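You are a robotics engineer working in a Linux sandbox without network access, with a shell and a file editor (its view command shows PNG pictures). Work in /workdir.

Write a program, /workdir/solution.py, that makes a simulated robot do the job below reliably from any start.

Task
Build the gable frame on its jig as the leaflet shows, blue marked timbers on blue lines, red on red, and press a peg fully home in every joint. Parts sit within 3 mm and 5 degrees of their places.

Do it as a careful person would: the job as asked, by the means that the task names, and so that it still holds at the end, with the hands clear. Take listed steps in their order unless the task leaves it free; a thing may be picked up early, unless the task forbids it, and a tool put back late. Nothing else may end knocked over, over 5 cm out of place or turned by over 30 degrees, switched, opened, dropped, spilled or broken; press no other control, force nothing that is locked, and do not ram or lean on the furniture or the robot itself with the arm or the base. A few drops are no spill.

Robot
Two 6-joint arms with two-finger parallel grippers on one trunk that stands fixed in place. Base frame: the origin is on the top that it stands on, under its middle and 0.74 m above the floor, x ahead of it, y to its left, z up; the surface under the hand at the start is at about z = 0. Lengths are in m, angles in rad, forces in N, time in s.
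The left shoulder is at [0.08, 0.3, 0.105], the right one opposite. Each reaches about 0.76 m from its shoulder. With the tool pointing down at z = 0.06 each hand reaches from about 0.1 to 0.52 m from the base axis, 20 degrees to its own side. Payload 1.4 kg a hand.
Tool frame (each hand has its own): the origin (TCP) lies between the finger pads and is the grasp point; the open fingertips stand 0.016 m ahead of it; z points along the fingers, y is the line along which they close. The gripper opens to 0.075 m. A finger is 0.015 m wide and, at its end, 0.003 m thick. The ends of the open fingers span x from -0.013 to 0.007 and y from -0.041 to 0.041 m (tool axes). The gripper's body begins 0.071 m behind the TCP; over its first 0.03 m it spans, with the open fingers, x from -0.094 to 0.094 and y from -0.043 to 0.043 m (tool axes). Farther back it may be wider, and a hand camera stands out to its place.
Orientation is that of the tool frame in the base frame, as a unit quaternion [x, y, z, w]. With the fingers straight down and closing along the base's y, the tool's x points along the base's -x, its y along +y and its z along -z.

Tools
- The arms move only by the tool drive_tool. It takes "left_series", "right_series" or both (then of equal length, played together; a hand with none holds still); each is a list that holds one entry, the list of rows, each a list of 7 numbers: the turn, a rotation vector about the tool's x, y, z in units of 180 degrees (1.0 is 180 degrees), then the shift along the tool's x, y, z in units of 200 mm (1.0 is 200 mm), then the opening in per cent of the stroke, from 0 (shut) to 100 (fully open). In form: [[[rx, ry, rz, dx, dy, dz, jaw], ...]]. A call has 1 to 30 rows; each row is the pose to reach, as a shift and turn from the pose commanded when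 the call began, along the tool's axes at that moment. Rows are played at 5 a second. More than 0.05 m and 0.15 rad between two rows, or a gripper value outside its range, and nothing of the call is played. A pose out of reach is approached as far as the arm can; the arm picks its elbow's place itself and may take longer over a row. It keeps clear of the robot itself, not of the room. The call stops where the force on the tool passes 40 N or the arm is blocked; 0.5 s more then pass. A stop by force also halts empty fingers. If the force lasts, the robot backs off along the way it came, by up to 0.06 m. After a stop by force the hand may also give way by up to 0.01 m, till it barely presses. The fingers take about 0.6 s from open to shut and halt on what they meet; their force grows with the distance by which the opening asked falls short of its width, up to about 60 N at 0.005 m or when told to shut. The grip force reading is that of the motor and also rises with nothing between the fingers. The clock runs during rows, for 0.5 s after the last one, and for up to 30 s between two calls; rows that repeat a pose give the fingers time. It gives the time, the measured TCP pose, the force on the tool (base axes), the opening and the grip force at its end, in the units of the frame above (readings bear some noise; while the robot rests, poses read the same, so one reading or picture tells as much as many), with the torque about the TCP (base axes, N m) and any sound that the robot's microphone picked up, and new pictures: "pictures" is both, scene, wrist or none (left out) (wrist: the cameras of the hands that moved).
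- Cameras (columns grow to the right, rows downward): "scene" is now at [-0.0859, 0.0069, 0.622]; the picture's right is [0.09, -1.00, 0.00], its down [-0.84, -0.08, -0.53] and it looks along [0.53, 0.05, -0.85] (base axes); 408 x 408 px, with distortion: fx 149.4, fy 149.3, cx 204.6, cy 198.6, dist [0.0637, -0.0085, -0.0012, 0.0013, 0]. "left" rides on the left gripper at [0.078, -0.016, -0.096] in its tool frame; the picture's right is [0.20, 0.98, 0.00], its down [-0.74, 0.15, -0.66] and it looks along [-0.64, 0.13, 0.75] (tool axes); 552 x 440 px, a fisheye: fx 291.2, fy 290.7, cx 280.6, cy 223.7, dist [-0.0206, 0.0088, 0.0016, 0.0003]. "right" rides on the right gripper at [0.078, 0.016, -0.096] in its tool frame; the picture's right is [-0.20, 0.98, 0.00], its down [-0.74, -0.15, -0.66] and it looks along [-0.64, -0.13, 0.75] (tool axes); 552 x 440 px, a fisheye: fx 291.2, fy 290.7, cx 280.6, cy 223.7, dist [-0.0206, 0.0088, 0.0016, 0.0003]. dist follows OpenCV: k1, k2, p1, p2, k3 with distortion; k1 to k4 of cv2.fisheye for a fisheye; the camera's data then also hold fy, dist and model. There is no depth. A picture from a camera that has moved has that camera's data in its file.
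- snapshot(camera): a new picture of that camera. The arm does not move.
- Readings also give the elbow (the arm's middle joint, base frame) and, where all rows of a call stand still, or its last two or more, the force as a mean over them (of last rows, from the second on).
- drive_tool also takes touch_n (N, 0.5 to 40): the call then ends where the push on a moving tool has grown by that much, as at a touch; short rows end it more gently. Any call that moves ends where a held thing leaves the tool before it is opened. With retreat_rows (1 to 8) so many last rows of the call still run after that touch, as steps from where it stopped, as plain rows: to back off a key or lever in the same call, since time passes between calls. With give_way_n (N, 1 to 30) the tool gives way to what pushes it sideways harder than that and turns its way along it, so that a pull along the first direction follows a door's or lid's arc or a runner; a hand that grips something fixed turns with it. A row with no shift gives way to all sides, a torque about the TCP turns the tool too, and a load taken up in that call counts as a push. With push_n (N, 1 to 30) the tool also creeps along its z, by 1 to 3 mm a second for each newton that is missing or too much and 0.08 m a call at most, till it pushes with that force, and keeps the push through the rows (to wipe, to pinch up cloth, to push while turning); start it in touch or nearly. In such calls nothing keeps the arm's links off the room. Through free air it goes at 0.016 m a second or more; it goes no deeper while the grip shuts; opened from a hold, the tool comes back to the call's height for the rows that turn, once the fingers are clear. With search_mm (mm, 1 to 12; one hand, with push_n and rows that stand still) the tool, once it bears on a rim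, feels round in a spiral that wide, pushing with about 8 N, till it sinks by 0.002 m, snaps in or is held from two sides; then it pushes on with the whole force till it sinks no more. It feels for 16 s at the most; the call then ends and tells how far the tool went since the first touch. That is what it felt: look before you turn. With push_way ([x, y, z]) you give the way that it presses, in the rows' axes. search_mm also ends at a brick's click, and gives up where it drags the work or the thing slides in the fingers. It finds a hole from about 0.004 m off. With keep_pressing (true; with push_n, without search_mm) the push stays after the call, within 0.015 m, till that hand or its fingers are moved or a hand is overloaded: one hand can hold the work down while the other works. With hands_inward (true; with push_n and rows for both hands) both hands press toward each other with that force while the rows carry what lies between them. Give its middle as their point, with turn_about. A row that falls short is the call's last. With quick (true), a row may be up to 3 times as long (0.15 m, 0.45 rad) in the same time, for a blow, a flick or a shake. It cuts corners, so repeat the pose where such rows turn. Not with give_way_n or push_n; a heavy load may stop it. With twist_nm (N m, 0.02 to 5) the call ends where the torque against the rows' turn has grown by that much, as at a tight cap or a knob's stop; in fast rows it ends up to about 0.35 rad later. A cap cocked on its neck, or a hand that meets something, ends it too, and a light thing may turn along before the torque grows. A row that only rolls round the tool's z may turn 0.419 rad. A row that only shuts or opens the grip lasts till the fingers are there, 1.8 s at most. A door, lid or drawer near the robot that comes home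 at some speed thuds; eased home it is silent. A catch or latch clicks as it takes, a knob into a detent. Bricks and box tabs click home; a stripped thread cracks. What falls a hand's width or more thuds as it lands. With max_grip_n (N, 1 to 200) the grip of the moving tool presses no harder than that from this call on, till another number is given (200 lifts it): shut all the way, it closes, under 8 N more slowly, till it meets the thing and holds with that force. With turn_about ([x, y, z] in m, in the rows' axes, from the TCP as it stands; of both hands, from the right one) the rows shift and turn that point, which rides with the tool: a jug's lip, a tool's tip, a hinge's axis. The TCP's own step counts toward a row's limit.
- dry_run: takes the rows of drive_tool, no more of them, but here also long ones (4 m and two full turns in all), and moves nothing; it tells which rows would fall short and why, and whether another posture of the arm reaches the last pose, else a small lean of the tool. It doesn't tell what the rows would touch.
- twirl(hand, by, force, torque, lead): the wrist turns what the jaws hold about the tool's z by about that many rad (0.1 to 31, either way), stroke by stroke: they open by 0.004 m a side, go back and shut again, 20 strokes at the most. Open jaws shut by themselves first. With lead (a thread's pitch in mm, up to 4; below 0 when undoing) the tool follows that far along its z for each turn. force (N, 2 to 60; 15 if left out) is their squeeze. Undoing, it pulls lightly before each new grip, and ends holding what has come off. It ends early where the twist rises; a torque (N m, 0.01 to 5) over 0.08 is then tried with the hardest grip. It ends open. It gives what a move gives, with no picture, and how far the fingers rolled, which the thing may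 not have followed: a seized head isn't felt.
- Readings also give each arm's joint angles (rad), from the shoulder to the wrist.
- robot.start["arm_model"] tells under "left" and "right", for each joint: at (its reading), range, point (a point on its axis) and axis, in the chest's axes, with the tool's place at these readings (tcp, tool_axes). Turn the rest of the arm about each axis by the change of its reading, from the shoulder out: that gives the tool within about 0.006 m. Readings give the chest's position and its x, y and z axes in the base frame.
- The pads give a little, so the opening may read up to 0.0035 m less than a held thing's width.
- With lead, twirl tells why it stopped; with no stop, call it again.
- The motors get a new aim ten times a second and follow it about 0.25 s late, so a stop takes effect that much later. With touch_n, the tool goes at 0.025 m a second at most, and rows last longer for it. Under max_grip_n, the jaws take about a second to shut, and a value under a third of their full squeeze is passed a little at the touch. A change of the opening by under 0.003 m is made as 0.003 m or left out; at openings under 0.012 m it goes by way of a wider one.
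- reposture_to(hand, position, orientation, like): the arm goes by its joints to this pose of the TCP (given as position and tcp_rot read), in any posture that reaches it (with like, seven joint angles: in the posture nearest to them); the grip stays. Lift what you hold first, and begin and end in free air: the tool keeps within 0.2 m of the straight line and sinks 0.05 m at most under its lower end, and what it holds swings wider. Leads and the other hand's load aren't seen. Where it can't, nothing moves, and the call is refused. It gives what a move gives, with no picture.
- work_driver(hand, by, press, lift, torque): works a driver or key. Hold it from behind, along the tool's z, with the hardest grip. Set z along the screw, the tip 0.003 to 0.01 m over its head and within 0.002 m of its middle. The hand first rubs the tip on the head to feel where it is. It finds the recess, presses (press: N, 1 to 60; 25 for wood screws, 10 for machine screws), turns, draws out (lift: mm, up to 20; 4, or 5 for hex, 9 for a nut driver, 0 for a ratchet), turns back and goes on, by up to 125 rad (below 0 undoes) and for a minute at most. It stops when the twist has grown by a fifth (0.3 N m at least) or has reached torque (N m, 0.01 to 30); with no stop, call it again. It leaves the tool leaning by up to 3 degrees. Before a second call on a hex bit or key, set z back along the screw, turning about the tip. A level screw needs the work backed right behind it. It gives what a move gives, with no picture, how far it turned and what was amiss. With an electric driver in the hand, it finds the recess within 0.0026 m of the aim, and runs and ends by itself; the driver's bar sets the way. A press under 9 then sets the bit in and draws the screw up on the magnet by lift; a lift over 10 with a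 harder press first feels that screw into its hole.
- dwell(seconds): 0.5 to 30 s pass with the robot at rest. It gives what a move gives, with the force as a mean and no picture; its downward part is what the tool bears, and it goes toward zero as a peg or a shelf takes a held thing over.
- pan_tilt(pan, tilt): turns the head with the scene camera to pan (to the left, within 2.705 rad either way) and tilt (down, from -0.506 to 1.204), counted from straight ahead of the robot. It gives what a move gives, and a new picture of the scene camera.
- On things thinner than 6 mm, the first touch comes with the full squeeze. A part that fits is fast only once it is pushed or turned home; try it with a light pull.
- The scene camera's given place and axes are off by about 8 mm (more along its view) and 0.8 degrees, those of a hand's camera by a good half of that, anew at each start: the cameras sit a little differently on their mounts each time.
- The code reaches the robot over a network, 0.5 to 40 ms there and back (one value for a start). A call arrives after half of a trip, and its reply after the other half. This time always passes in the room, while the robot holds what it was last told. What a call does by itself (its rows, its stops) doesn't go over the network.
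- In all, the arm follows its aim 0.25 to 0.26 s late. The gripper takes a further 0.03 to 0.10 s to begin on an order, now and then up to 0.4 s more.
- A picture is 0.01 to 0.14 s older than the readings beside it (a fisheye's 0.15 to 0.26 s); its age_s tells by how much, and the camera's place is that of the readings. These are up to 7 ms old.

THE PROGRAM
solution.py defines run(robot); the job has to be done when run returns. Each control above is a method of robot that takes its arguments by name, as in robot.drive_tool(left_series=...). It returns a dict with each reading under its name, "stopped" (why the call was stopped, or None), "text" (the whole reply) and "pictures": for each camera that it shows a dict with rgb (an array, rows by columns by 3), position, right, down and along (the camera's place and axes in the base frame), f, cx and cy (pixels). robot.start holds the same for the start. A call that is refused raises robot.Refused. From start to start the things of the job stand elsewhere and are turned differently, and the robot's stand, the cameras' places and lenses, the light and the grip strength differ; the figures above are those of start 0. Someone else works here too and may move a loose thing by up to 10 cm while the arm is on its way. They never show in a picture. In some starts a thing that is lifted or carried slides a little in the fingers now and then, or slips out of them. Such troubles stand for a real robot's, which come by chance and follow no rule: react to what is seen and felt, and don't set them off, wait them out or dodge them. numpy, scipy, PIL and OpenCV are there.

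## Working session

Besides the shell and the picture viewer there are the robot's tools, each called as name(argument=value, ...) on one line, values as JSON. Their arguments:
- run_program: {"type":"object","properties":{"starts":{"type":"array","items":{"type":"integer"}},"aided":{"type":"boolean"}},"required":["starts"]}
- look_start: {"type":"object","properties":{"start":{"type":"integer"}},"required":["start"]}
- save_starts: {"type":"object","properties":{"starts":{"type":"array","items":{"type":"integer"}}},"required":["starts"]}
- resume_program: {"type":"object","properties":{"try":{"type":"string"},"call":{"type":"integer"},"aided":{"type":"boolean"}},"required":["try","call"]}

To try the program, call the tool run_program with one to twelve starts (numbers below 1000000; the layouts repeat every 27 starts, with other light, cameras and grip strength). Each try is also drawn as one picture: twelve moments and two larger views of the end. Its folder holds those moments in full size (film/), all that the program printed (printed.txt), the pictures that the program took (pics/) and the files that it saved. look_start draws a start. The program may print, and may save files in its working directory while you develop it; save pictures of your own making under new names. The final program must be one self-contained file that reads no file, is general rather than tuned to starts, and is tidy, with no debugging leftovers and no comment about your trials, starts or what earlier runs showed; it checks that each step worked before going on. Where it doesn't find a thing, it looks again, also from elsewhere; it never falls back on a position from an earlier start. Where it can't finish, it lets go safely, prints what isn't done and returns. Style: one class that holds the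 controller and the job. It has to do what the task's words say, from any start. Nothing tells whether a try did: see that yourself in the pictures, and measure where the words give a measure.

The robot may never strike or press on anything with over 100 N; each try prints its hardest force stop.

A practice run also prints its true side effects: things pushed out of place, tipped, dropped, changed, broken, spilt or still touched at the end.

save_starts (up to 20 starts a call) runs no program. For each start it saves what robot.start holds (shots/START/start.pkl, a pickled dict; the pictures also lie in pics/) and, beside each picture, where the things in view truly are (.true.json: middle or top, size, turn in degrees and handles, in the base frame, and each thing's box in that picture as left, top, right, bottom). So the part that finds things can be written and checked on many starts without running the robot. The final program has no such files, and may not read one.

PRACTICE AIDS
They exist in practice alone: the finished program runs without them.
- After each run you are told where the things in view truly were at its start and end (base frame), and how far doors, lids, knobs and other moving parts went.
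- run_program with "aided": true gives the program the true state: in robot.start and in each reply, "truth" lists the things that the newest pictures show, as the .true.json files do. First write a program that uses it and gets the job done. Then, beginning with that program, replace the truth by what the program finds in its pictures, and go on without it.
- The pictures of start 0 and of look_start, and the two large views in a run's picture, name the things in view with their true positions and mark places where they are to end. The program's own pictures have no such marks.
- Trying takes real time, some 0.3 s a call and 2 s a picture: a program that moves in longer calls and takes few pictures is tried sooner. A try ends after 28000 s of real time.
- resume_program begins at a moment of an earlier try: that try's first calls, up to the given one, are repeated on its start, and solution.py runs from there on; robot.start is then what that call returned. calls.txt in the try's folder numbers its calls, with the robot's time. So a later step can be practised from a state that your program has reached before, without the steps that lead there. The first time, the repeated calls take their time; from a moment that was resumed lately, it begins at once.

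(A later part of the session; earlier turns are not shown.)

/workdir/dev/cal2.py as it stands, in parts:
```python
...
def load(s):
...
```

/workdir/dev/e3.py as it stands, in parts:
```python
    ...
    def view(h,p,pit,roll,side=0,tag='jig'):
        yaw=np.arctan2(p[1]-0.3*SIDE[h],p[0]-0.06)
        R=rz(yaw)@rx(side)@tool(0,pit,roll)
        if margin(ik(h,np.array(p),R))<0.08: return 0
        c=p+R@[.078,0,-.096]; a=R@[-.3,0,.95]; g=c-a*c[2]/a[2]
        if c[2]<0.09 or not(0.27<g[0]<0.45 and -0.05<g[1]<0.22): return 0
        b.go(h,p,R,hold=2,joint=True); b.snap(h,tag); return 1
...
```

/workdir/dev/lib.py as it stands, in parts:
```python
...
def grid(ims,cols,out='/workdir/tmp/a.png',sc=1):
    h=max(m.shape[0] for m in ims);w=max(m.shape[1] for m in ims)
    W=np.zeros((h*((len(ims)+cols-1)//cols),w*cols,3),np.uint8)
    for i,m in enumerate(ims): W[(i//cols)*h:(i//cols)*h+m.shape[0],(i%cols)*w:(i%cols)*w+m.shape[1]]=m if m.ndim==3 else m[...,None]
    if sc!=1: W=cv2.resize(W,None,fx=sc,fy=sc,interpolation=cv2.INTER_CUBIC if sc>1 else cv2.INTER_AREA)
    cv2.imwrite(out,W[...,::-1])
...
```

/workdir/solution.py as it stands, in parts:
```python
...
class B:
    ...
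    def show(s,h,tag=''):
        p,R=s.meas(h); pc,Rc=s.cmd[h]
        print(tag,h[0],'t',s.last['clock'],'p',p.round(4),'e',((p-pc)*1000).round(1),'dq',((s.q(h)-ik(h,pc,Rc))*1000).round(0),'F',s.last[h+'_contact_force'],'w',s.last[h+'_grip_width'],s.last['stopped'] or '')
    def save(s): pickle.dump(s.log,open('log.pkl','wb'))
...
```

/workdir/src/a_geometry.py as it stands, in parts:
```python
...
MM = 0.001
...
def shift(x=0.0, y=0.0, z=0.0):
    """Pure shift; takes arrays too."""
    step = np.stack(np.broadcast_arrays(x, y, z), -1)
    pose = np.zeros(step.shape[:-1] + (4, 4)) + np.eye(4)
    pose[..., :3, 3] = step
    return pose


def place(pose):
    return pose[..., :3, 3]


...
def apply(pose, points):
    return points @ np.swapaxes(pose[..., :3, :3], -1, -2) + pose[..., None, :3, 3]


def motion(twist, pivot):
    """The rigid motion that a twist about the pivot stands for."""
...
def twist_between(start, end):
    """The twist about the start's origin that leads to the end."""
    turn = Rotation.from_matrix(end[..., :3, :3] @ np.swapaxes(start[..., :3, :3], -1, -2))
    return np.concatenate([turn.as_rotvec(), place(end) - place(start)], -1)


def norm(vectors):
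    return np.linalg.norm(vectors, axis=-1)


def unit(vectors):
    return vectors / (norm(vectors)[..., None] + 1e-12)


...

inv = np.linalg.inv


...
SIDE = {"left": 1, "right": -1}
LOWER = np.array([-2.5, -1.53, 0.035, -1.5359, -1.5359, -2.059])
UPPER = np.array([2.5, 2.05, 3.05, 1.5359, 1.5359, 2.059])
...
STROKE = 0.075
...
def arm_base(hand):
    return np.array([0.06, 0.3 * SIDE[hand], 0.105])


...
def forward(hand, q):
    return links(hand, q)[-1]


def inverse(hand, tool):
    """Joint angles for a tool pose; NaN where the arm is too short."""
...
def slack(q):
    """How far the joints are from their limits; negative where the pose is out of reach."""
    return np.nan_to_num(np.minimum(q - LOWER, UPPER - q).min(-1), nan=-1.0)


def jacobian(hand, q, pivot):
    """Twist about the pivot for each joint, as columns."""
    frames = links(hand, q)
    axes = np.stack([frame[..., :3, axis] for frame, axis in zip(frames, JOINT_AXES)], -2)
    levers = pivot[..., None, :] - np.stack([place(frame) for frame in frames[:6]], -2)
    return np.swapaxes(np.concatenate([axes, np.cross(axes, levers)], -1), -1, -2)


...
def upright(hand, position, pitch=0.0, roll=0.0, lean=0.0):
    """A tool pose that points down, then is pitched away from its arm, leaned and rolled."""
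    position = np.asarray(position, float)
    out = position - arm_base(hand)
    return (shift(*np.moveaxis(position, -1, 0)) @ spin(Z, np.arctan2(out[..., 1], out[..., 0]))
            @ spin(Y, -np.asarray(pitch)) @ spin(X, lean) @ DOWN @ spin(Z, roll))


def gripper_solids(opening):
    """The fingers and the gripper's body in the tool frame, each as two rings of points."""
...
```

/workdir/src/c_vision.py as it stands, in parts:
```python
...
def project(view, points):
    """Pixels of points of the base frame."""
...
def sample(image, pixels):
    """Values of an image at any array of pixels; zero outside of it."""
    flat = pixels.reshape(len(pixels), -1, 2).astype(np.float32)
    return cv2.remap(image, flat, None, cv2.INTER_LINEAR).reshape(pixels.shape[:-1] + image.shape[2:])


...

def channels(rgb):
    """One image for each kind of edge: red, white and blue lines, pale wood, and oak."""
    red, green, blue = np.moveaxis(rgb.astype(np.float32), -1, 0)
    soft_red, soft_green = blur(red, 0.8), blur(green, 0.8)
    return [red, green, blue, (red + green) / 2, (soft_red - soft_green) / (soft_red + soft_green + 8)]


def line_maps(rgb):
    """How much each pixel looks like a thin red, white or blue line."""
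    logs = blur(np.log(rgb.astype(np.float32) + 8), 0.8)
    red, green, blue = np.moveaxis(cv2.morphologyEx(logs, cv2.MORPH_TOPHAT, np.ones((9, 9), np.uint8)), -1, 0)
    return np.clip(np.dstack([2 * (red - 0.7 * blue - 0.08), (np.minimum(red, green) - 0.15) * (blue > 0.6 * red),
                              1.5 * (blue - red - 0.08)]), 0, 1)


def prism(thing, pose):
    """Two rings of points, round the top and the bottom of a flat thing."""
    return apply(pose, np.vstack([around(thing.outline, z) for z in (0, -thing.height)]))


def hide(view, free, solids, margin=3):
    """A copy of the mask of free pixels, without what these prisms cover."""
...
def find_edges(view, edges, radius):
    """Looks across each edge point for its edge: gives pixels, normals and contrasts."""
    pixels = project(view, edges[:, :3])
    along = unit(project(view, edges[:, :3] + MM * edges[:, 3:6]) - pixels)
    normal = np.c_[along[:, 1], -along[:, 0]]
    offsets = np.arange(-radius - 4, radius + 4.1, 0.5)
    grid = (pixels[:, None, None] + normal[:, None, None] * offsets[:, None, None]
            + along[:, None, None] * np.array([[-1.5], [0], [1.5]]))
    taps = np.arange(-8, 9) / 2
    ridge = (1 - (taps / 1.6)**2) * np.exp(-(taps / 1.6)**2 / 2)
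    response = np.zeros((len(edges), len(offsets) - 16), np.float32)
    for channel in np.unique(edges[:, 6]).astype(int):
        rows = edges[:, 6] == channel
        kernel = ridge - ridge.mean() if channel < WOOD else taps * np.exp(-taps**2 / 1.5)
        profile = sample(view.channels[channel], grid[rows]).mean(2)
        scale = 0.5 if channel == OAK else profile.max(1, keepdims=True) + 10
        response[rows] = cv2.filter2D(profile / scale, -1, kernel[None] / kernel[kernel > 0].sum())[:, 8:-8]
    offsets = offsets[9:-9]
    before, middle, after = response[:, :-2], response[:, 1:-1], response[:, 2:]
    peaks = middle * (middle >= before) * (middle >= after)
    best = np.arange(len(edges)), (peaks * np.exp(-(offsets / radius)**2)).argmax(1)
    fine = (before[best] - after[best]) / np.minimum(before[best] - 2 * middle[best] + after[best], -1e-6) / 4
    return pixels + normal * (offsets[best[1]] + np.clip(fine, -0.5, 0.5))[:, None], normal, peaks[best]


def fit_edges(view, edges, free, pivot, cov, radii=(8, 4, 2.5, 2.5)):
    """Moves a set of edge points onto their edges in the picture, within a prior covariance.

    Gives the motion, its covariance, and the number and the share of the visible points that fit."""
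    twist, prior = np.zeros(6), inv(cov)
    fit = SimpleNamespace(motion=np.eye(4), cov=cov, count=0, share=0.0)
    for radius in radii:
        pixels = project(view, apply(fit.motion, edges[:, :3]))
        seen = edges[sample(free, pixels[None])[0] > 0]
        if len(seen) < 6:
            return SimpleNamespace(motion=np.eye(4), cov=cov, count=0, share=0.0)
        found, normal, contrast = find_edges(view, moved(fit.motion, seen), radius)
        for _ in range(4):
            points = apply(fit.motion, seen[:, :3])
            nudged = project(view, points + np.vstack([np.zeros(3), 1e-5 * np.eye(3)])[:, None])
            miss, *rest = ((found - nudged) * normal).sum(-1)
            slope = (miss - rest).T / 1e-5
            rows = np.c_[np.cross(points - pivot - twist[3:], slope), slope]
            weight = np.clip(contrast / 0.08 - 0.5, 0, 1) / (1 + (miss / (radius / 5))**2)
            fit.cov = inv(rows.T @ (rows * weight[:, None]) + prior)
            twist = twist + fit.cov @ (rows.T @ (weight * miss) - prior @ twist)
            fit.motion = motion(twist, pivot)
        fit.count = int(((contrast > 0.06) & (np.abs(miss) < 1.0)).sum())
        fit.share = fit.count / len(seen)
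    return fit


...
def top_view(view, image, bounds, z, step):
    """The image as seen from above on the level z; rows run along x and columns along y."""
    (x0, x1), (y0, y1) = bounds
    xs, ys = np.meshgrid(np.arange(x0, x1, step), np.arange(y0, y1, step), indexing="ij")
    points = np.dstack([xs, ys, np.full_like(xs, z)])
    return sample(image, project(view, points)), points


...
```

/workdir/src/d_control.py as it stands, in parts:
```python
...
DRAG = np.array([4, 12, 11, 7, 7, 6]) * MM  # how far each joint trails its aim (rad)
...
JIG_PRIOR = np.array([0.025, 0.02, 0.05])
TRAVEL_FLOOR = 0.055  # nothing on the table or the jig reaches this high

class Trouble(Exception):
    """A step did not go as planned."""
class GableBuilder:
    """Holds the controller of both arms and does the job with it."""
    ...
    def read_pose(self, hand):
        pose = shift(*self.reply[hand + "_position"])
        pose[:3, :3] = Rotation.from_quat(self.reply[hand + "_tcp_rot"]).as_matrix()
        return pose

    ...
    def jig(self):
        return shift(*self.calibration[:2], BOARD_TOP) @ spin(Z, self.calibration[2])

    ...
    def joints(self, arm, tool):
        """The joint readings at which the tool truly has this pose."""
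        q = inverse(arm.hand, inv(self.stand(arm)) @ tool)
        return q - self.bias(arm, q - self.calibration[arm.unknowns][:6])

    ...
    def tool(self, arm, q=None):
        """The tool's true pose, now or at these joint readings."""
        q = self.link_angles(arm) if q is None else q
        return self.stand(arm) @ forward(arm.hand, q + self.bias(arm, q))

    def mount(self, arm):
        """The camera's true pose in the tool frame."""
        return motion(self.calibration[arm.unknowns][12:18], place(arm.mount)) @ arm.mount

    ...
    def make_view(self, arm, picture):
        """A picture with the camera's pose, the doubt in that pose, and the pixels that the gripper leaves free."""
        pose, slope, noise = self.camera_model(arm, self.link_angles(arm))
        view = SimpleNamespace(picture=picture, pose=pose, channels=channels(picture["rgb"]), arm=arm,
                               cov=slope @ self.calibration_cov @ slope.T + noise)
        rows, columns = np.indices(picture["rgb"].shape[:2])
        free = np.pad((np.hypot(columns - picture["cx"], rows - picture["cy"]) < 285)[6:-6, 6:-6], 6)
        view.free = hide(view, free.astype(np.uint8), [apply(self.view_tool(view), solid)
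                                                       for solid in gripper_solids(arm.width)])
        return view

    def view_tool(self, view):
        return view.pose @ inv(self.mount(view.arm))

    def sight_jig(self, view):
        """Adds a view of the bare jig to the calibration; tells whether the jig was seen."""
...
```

View /workdir/tmp/a.png

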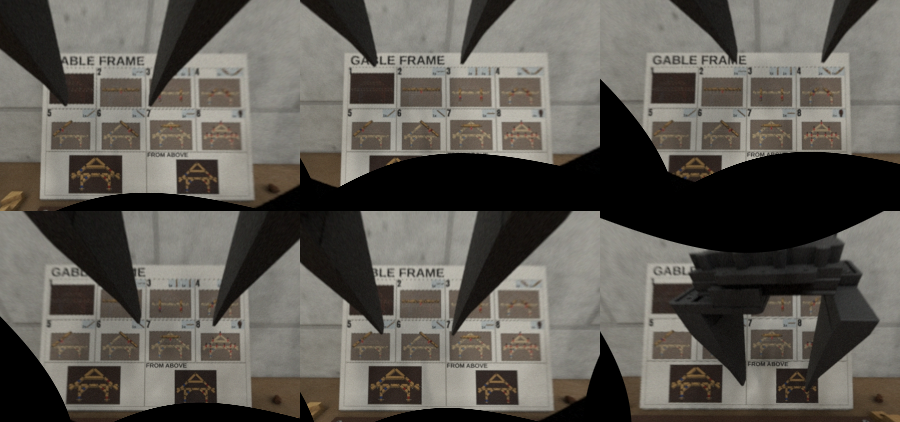

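```bash
cd /workdir && python3 - <<'EOF'
p='/workdir/src/c_vision.py';s=open(p).read()
a=s.index('def channels');b=s.index('def line_maps')
s=s[:a]+'''def channels(rgb):
    """One value for each kind of edge: red, white and blue lines, pale wood, and reddish oak."""
    red, green, blue = np.moveaxis(rgb, -1, 0)
    return np.stack([red, green, blue, (red + green) / 2, (red - green) / (red + green + 8)])


def colours(view, pixels):
    return sample(view.picture["rgb"].astype(np.float32), pixels)


def visible(view, points):
    return sample(view.free, project(view, points)[None])[0] > 0


'''+s[b:]
s=s.replace('''    flat = pixels.reshape(len(pixels), -1, 2).astype(np.float32)
    return cv2.remap(image, flat, None, cv2.INTER_LINEAR).reshape(pixels.shape[:-1] + image.shape[2:])
''','''    count = pixels.size // 2
    flat = np.resize(pixels.astype(np.float32), (count // 1024 + 1, 1024, 2))
    values = cv2.remap(image, flat, None, cv2.INTER_LINEAR).reshape(-1, *image.shape[2:])
    return values[:count].reshape(pixels.shape[:-1] + image.shape[2:])
''').replace("project(view, points)[None])[0]","project(view, points))").replace("sample(free, pixels[None])[0]","sample(free, pixels)")
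s=s.replace("        profile = sample(view.channels[channel], grid[rows]).mean(2)\n","        profile = channels(colours(view, grid[rows]).mean(2))[channel]\n")
open(p,'w').write(s)
p='/workdir/src/d_control.py';s=open(p).read()
s=s.replace(" channels=channels(picture[\"rgb\"]), arm=arm,\n                               cov="," arm=arm, cov=")
open(p,'w').write(s)
EOF
cat > src/e_motion.py <<'EOF'

    # ---- what is in the way

    def hull(self, arm, opening=None):
        """Points on the gripper, its camera and what it holds, in the tool frame."""
        solids = gripper_solids(arm.opening if opening is None else opening)
        parts = [solid[::3] for solid in solids] + [place(arm.mount) + 0.015 * np.r_[np.eye(3), -np.eye(3)]]
        if arm.held is not None:
            parts.append(prism(arm.held, arm.grip)[::2])
        return np.vstack(parts)

    def room(self, points):
        """Least distance of each set of points from the leaflet, the head's pole and the arms' feet."""
        x, y, z = np.moveaxis(apply(inv(self.jig), points), -1, 0)
        gaps = [np.maximum.reduce([0.9 * (0.197 + 0.42 * z - x), np.abs(y) - 0.225, z - 0.28]),
                norm(points[..., :2] - (0.0, 0.0)) - 0.075]
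        gaps += [norm(points[..., :2] - arm_base(hand)[:2]) - 0.06 for hand in SIDE]
        return np.minimum.reduce(gaps).min(-1)

    def reachable(self, arm, tools, hull, margin=0.05):
        """Whether the arm reaches these tool poses with room round the hull."""
        return (slack(self.joints(arm, tools)) > margin) & (self.room(apply(tools, hull)) > 5 * MM)

    # ---- moving

    def take(self, reply):
        self.reply = reply
        for arm in self.arms:
            arm.q, arm.width = inverse(arm.hand, self.read_pose(arm.hand)), reply[arm.hand + "_grip_width"]

    def resync(self, arm):
        """Commands the pose that the arm has, so that its commanded pose is known again."""
        q = np.clip(arm.q, LOWER + 0.01, UPPER - 0.01)
        pose = forward(arm.hand, q)
        self.take(self.robot.reposture_to(hand=arm.hand, position=place(pose).tolist(),
                                          orientation=Rotation.from_matrix(pose[:3, :3]).as_quat().tolist()))
        arm.want, arm.aim, arm.way, arm.synced = q, q, np.zeros(6), True

    def drive(self, arm, aims, hold=0, look=False, **options):
        """Plays joint aims as rows of the tool; with look it gives the view at the end."""
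        rows = [arm.aim]
        for aim in np.clip(aims, LOWER + 0.003, UPPER - 0.003):
            step = twist_between(*forward(arm.hand, np.array([rows[-1], aim])))
            count = int(max(norm(step[:3]) / 0.14, norm(step[3:]) / 0.045)) + 1
            rows += list(np.linspace(rows[-1], aim, count + 1)[1:])
        rows = np.array(rows[1:] + rows[-1:] * (hold + look))
        for first in range(0, len(rows), 30):
            part = rows[first:first + 30]
            steps = inv(forward(arm.hand, arm.aim)) @ forward(arm.hand, part)
            series = np.c_[Rotation.from_matrix(steps[:, :3, :3]).as_rotvec() / np.pi, place(steps) / 0.2,
                           np.full(len(part), 100 * arm.opening / STROKE)]
            pictures = "wrist" if look and first + 30 >= len(rows) else "none"
            self.take(self.robot.drive_tool(**{arm.hand + "_series": [series.tolist()]}, pictures=pictures, **options))
            arm.aim = part[-1]
            if self.reply["stopped"] or "out of reach" in self.reply["text"]:
                arm.synced = False
                raise Trouble(f"the {arm.hand} arm stopped short ({self.reply['stopped'] or 'out of reach'})")
        return self.make_view(arm, self.reply["pictures"][arm.hand]) if look else None

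    def follow(self, arm, path, **options):
        """Leads the joints along a path; each aim runs ahead by what friction holds the joint back."""
        aims = []
        for q in path:
            arm.way = np.where(np.abs(q - arm.want) > 2e-4, np.sign(q - arm.want), arm.way)
            arm.want = q
            aims.append(q + DRAG * arm.way)
        return self.drive(arm, aims, **options)

    def ready(self, arm):
        if not arm.synced:
            self.resync(arm)

    def move(self, arm, tool, pace=0.02, **options):
        """Takes the tool to a pose in a straight line, by at most pace a row."""
        self.ready(arm)
        start = self.tool(arm, arm.want)
        twist = twist_between(start, tool)
        shares = eased(max(norm(twist[3:]), norm(twist[:3]) / 3) / pace)
        path = self.joints(arm, motion(shares[:, None] * twist, place(start)) @ start)
        if slack(path).min() < -0.03:
            raise Trouble(f"the {arm.hand} arm does not reach there")
        return self.follow(arm, path, **options)

    def rise(self, arm, height, **options):
        """Lifts the tool as straight up as the joints' limits allow."""
        self.ready(arm)
        path = [arm.want]
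        for step in np.diff(eased(height / 0.015), prepend=0) * height:
            q = path[-1]
            slope = jacobian(arm.hand, q, place(forward(arm.hand, q))) * np.repeat([0.1, 1], 3)[:, None]
            stiffness = 1e-5 + 1e-6 / np.maximum(np.minimum(q - LOWER, UPPER - q) - 0.01, 1e-3)**3
            path.append(q + np.linalg.solve(slope.T @ slope + np.diag(stiffness), slope[5] * step))
        return self.follow(arm, path[1:], **options)

    def travel(self, arm, tool, **options):
        """Takes the tool to a pose by the joints, in an arc over everything on the table."""
        self.ready(arm)
        hull, goal = self.hull(arm), self.joints(arm, tool)
        if slack(goal) < 0:
            raise Trouble(f"the {arm.hand} arm does not reach there")
        lacking = TRAVEL_FLOOR - apply(self.tool(arm, arm.want), hull)[:, 2].min()
        if lacking > 0.01:
            self.rise(arm, lacking)
        shares = np.linspace(0, 1, 61)[:, None]
        line, arch = arm.want + shares * (goal - arm.want), np.sin(np.pi * shares)**0.7
        routes = []
        for back, fold in itertools.product((0, 0.06, 0.15, 0.3, 0.5), (0, 0.15, 0.4)):
            path = line + arch * np.array([0, -back - fold, 1.4 * fold, 0.6 * back, 0, 0])
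            path = np.clip(path, np.minimum(LOWER + 0.03, line), np.maximum(UPPER - 0.03, line))
            tools = self.tool(arm, path)
            points = apply(tools, hull)
            gaps = np.c_[points[..., 2].min(1) - TRAVEL_FLOOR, self.room(points) - 0.02]
            shortfall = (np.minimum(gaps[[0, -1]].min(0), 0) - gaps).max()
            routes.append((max(shortfall, MM), back + fold, path, tools))
            if shortfall < MM:
                break
        *_, path, tools = min(routes, key=lambda route: route[:2])
        steps = twist_between(tools[:-1], tools[1:])
        rows = np.r_[0, np.cumsum(np.maximum(norm(steps[:, :3]) / 0.125, norm(steps[:, 3:]) / 0.04) + 1e-6)]
        marks = eased(rows[-1]) * rows[-1]
        return self.follow(arm, np.transpose([np.interp(marks, rows, angles) for angles in path.T]), **options)

    def look(self, arm):
        self.ready(arm)
        return self.drive(arm, [arm.aim], look=True)

    def set_opening(self, arm, opening, **options):
        self.ready(arm)
        arm.opening = float(np.clip(opening, 0, STROKE))
        return self.drive(arm, [arm.aim], hold=3, **options)

    def park(self, arm):
        """Takes an arm out of the other one's way."""
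        spot = arm_base(arm.hand) + (0.27, 0.09 * SIDE[arm.hand], 0.02)
        if norm(place(self.tool(arm)) - spot) > 0.03:
            self.travel(arm, upright(arm.hand, spot, 0.15))

    def other(self, arm):
        return self.right if arm is self.left else self.left

    # ---- calibration

    def calibrate(self, arm):
        """Looks at the jig's lines from varied postures until the arm's errors are known."""
        self.park(self.other(arm))
        side, seen = SIDE[arm.hand], 0
        for x, y, z, roll, lean in CALIBRATION_POSES + CALIBRATION_POSES[::-1]:
            spot = apply(self.jig, np.array([[x, side * y - 0.04 * (side < 0), z]]))[0]
            tools = upright(arm.hand, spot, np.arange(0, 1, 0.1), side * roll, side * lean)
            tools = tools[self.reachable(arm, tools, self.hull(arm), 0.1)]
            if len(tools):
                seen += self.sight_jig(self.travel(arm, tools[0], look=True))
            if seen == len(CALIBRATION_POSES):
                return
        if seen < 4:
            raise Trouble(f"the {arm.hand} camera does not find the jig")
EOF
python3 - <<'EOF'
p='/workdir/src/a_geometry.py';s=open(p).read()
s=s.replace('''inv = np.linalg.inv
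''','''def eased(length):
    """Shares of a way that is so many full steps long, with a soft start and a softer end."""
    count = int(np.ceil(length + min(1.5 * length, 2.2) + 1e-6))
    steps = np.minimum(1, np.minimum(0.5 * np.arange(1, count + 1), 0.15 * 2.0**np.arange(count)[::-1]))
    return np.cumsum(steps) / steps.sum()


inv = np.linalg.inv
''')
open(p,'w').write(s)
p='/workdir/src/d_control.py';s=open(p).read()
s=s.replace('''TRAVEL_FLOOR =''','''# Where the tool stands for the calibration: x, y toward the arm's own side and z over the jig, roll and lean.
CALIBRATION_POSES = [(0.0, 0.04, 0.15, 0.0, 0.0), (0.02, 0.12, 0.08, 0.8, 0.25), (-0.04, 0.08, 0.1, 1.7, 0.0),
                     (-0.06, -0.08, 0.08, 0.7, -0.3), (0.02, -0.1, 0.1, -0.3, 0.0), (0.11, 0.03, 0.07, -0.9, 0.2),
                     (0.02, 0.08, 0.12, -1.7, -0.2), (-0.06, 0.13, 0.07, -0.8, 0.0)]
TRAVEL_FLOOR =''')
open(p,'w').write(s)
EOF
cat > src/f_survey.py <<'EOF'

    # ---- finding things

    def survey(self, arm, spots, most=10):
        """Views of these spots on the table, from as few places as will do."""
        self.park(self.other(arm))
        arm.opening = STROKE
        azimuth, radius, roll = np.array(list(itertools.product(
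            np.arange(-2.0, 2.01, 0.25), np.arange(0.18, 0.6, 0.06), (0, -0.8, 0.8, -1.6, 1.6)))).T
        places = arm_base(arm.hand) + np.c_[radius * np.cos(azimuth), radius * np.sin(azimuth), 0 * radius + 0.025]
        places[:, :2] += self.rng.uniform(-0.02, 0.02, 2)
        tools = upright(arm.hand, places[:, None], np.arange(0, 0.8, 0.15), roll[:, None])
        able = self.reachable(arm, tools, self.hull(arm), 0.08)
        able &= ((places[:, 1] * SIDE[arm.hand] > -0.08) & (np.abs(places[:, 1]) < 0.62) & (places[:, 0] > 0.03))[:, None]
        tools = tools[np.arange(len(tools)), able.argmax(1)][able.any(1)]
        blind = SimpleNamespace(picture=self.robot.start["pictures"][arm.hand], pose=self.mount(arm))
        blind.free = cv2.erode(self.free_pixels(blind, np.eye(4), STROKE), np.ones((15, 15), np.uint8))
        rays = spots - place(tools @ blind.pose)[:, None]
        covers = visible(blind, apply(inv(tools), spots)) & (-unit(rays)[..., 2] > 0.72)
        views, unseen = [], np.ones(len(spots), bool)
        while len(views) < most and (covers & unseen).sum(1).max() > 0.004 * len(spots):
            gain = (covers & unseen).sum(1)
            best = (gain / (1 + 0.08 * norm(self.joints(arm, tools) - arm.want))).argmax()
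            views.append(self.travel(arm, tools[best], look=True))
            unseen &= ~covers[best]
        return views

    def table_spots(self, arm):
        """A grid over the arm's side of the table."""
        spots = np.reshape(np.meshgrid(np.arange(0.02, 0.72, 0.02), np.arange(-0.58, 0.7, 0.02), [0.01]), (3, -1)).T
        across = (spots[:, 1] - self.jig[1, 3] - 0.15 * (arm is self.left)) * SIDE[arm.hand]
        return spots[(across > 0) & (self.room(spots[:, None]) > 0.015) & (norm(spots - arm_base(arm.hand)) < 0.68)]
EOF
python3 - <<'EOF'
p='/workdir/src/d_control.py';s=open(p).read()
a=s.index('        rows, columns = np.indices');b=s.index('    def view_tool')
s=s[:a]+'''        view.free = self.free_pixels(view, self.view_tool(view), arm.width)
        return view

    @staticmethod
    def free_pixels(view, tool, opening):
        rows, columns = np.indices(view.picture["rgb"].shape[:2])
        inside = np.hypot(columns - view.picture["cx"], rows - view.picture["cy"]) < 295
        return hide(view, np.pad(inside[6:-6, 6:-6], 6).astype(np.uint8),
                    [apply(tool, solid) for solid in gripper_solids(opening)])

'''+s[b:]
open(p,'w').write(s)
EOF
cat > dev/hook.py <<'EOF'


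# ======== DEV HOOK ========
import pickle, time, os, traceback
np.set_printoptions(precision=3,suppress=True,linewidth=200)
class Tap:
    def __init__(s,r): s.r=r; s.start=r.start; s.Refused=r.Refused; s.n=0; s.calls=[]
    def __getattr__(s,k):
        f=getattr(s.r,k)
        def call(**a):
            res=f(**a); s.n+=1
            if res.get('stopped') or 'out of reach' in res['text'] or 'short' in res['text']: print('   !',s.n,k,res.get('stopped'),[l[:200] for l in res['text'].split('\n') if 'reach' in l or 'short' in l])
            for l in res['text'].split('\n'):
                if 'sound' in l.lower() or 'microphone' in l.lower(): print('   ~',s.n,l[:150])
            return res
        return call
def dump(g,name):
    st={k:v for k,v in g.__dict__.items() if k not in('robot','reply')}
    pickle.dump(st,open(name,'wb'))
def hooked(robot,state=None):
    g=GableBuilder(Tap(robot)); os.makedirs('v',exist_ok=True)
    if state: g.__dict__.update(pickle.load(open(state,'rb')))
    mk=g.make_view
    def make_view(arm,picture):
        v=mk(arm,picture); g.last_view=None
        d=dict(hand=arm.hand,pose=v.pose.copy(),cov=v.cov,q=arm.q,aim=arm.aim,width=arm.width,n=g.robot.n,who=[f.name for f in traceback.extract_stack()[-7:-1]],
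               picture={k:x for k,x in picture.items() if k!='rgb'},png=cv2.imencode('.png',picture['rgb'])[1],held=getattr(arm.held,'name',None),grip=arm.grip,truth=g.reply.get('truth'))
        pickle.dump(d,open(f'v/{g.robot.n:04d}.pkl','wb')); return v
    g.__class__.make_view0=g.__class__.make_view
    object.__setattr__(g,'make_view',make_view)
    return g
_dump=dump
def dump(g,name):
    st={k:v for k,v in g.__dict__.items() if k not in('robot','reply','make_view')}
    pickle.dump(st,open(name,'wb')); print('saved',name,'at call',g.robot.n,'clock',g.reply['clock'],'cpu',round(time.process_time()))
EOF
cat > dev/build.sh <<'EOF'
#!/bin/bash
# build.sh [experiment file]: without an argument, the clean solution
cd /workdir; if [ -z "$1" ]; then cat src/*.py > solution.py; else cat src/*.py dev/hook.py $1 > solution.py; fi
python3 -c "import ast;ast.parse(open('solution.py').read())" && wc -l solution.py
EOF
chmod +x dev/build.sh
cat > dev/x1.py <<'EOF'
def run(robot):
    g=hooked(robot)
    for arm in g.arms:
        g.calibrate(arm); print(arm.hand,len(g.sightings),g.calibration[:3],g.guess[:3],g.robot.n)
    print((g.calibration[3:].reshape(2,-1)*1000).round())
    dump(g,'cal.pkl')
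    for arm in g.arms[::-1]:
        V=g.survey(arm,g.table_spots(arm),12); print(arm.hand,len(V),g.robot.n)
    dump(g,'survey.pkl')
EOF
cat > dev/fake.py <<'EOF'
# kinematic stand-in for the robot, to catch plain bugs before a real try
import sys,pickle,os
os.makedirs('/workdir/tmp/fake',exist_ok=True);os.chdir('/workdir/tmp/fake')
exec(compile(open('/workdir/solution.py').read(),'/workdir/solution.py','exec'))
class Fake:
    class Refused(Exception): pass
    def __init__(s,n):
        s.start=pickle.load(open(f'/workdir/shots/{n}/start.pkl','rb'));s.cur=dict(s.start);s.cur['stopped']=None;s.cur['text']='';s.T={}
        for h in SIDE:
            T=shift(*s.start[h+'_position']);T[:3,:3]=Rotation.from_quat(s.start[h+'_tcp_rot']).as_matrix();s.T[h]=T
    def out(s):
        for h,T in s.T.items(): s.cur[h+'_position']=list(T[:3,3]);s.cur[h+'_tcp_rot']=list(Rotation.from_matrix(T[:3,:3]).as_quat())
        return dict(s.cur)
    def reposture_to(s,hand,position,orientation):
        T=shift(*position);T[:3,:3]=Rotation.from_quat(orientation).as_matrix();s.T[hand]=T;return s.out()
    def drive_tool(s,**k):
        for h in SIDE:
            if h+'_series' in k:
                r=np.array(k[h+'_series'][0]);assert len(r)<=30
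                M=shift(*(r[:,3:6]*.2).T);M[:,:3,:3]=Rotation.from_rotvec(r[:,:3]*np.pi).as_matrix();M=np.concatenate([np.eye(4)[None],M]);d=twist_between(M[:-1],M[1:])
                assert norm(d[:,:3]).max()<.15 and norm(d[:,3:]).max()<.05
                s.T[h]=s.T[h]@M[-1];s.cur['clock']+=len(r)*.2+.5;s.cur[h+'_grip_width']=r[-1,6]*.00075
        return s.out()
GableBuilder.sight_jig=lambda s,v:(print(v.arm.hand,place(s.view_tool(v)),v.arm.q),True)[1]
run(Fake(int(sys.argv[1])))
EOF
dev/build.sh dev/x1.py && time python3 dev/fake.py 1
```

```text
849 solution.py
left [0.379 0.122 0.169] [-0.512  0.338  1.237  1.336  0.007  0.006]
left [0.396 0.207 0.086] [-0.461  0.48   1.439  1.286  0.253  0.614]
left [0.334 0.162 0.112] [-0.605  0.115  1.753  1.266 -0.007  1.563]
left [0.314 0.002 0.09 ] [-0.81   0.639  1.115  1.411 -0.307  0.748]
left [ 0.398 -0.014  0.109] [-0.723  0.83   0.699  1.42   0.001 -0.279]
left [0.483 0.118 0.074] [-0.406  0.875  0.757  1.44   0.207 -0.904]
left [0.396 0.164 0.134] [-0.171  0.359  1.414  1.402 -0.203 -1.493]
left [0.315 0.215 0.082] [-0.224  0.117  1.87   1.146  0.007 -0.689]
left 0 [0.376 0.084 0.   ] [0.376 0.084 0.   ] 11
right [0.376 0.005 0.16 ] [ 0.77   0.623  0.852  1.374 -0.007 -0.006]
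right [ 0.395 -0.081  0.086] [ 0.748  0.719  1.061  1.433 -0.254 -0.637]
right [ 0.334 -0.035  0.113] [ 0.883  0.404  1.383  1.347  0.007 -1.591]
right [0.315 0.129 0.09 ] [ 0.985  0.811  0.827  1.211  0.32  -0.74 ]
right [0.398 0.142 0.115] [0.893 0.778 0.86  0.896 0.008 0.284]
right [0.488 0.011 0.079] [ 0.63   1.018  0.486  1.346 -0.207  0.905]
right [ 0.393 -0.038  0.134] [0.478 0.539 1.156 1.391 0.222 1.518]
right [ 0.315 -0.087  0.083] [ 0.614  0.357  1.569  1.209 -0.007  0.708]
right 0 [0.376 0.084 0.   ] [0.376 0.084 0.   ] 20
[[0. 0. 0. 0. 0. 0. 0. 0. 0. 0. 0. 0. 0. 0. 0. 0. 0. 0. 0. 0. 0. 0. 0. 0.]
 [0. 0. 0. 0. 0. 0. 0. 0. 0. 0. 0. 0. 0. 0. 0. 0. 0. 0. 0. 0. 0. 0. 0. 0.]]
saved cal.pkl at call 20 clock 47.20000000000001 cpu 5
right 12 32
left 11 44
saved survey.pkl at call 44 clock 121.20000000000002 cpu 7
real	0m6.864s
user	0m4.353s
sys	0m2.859s
```

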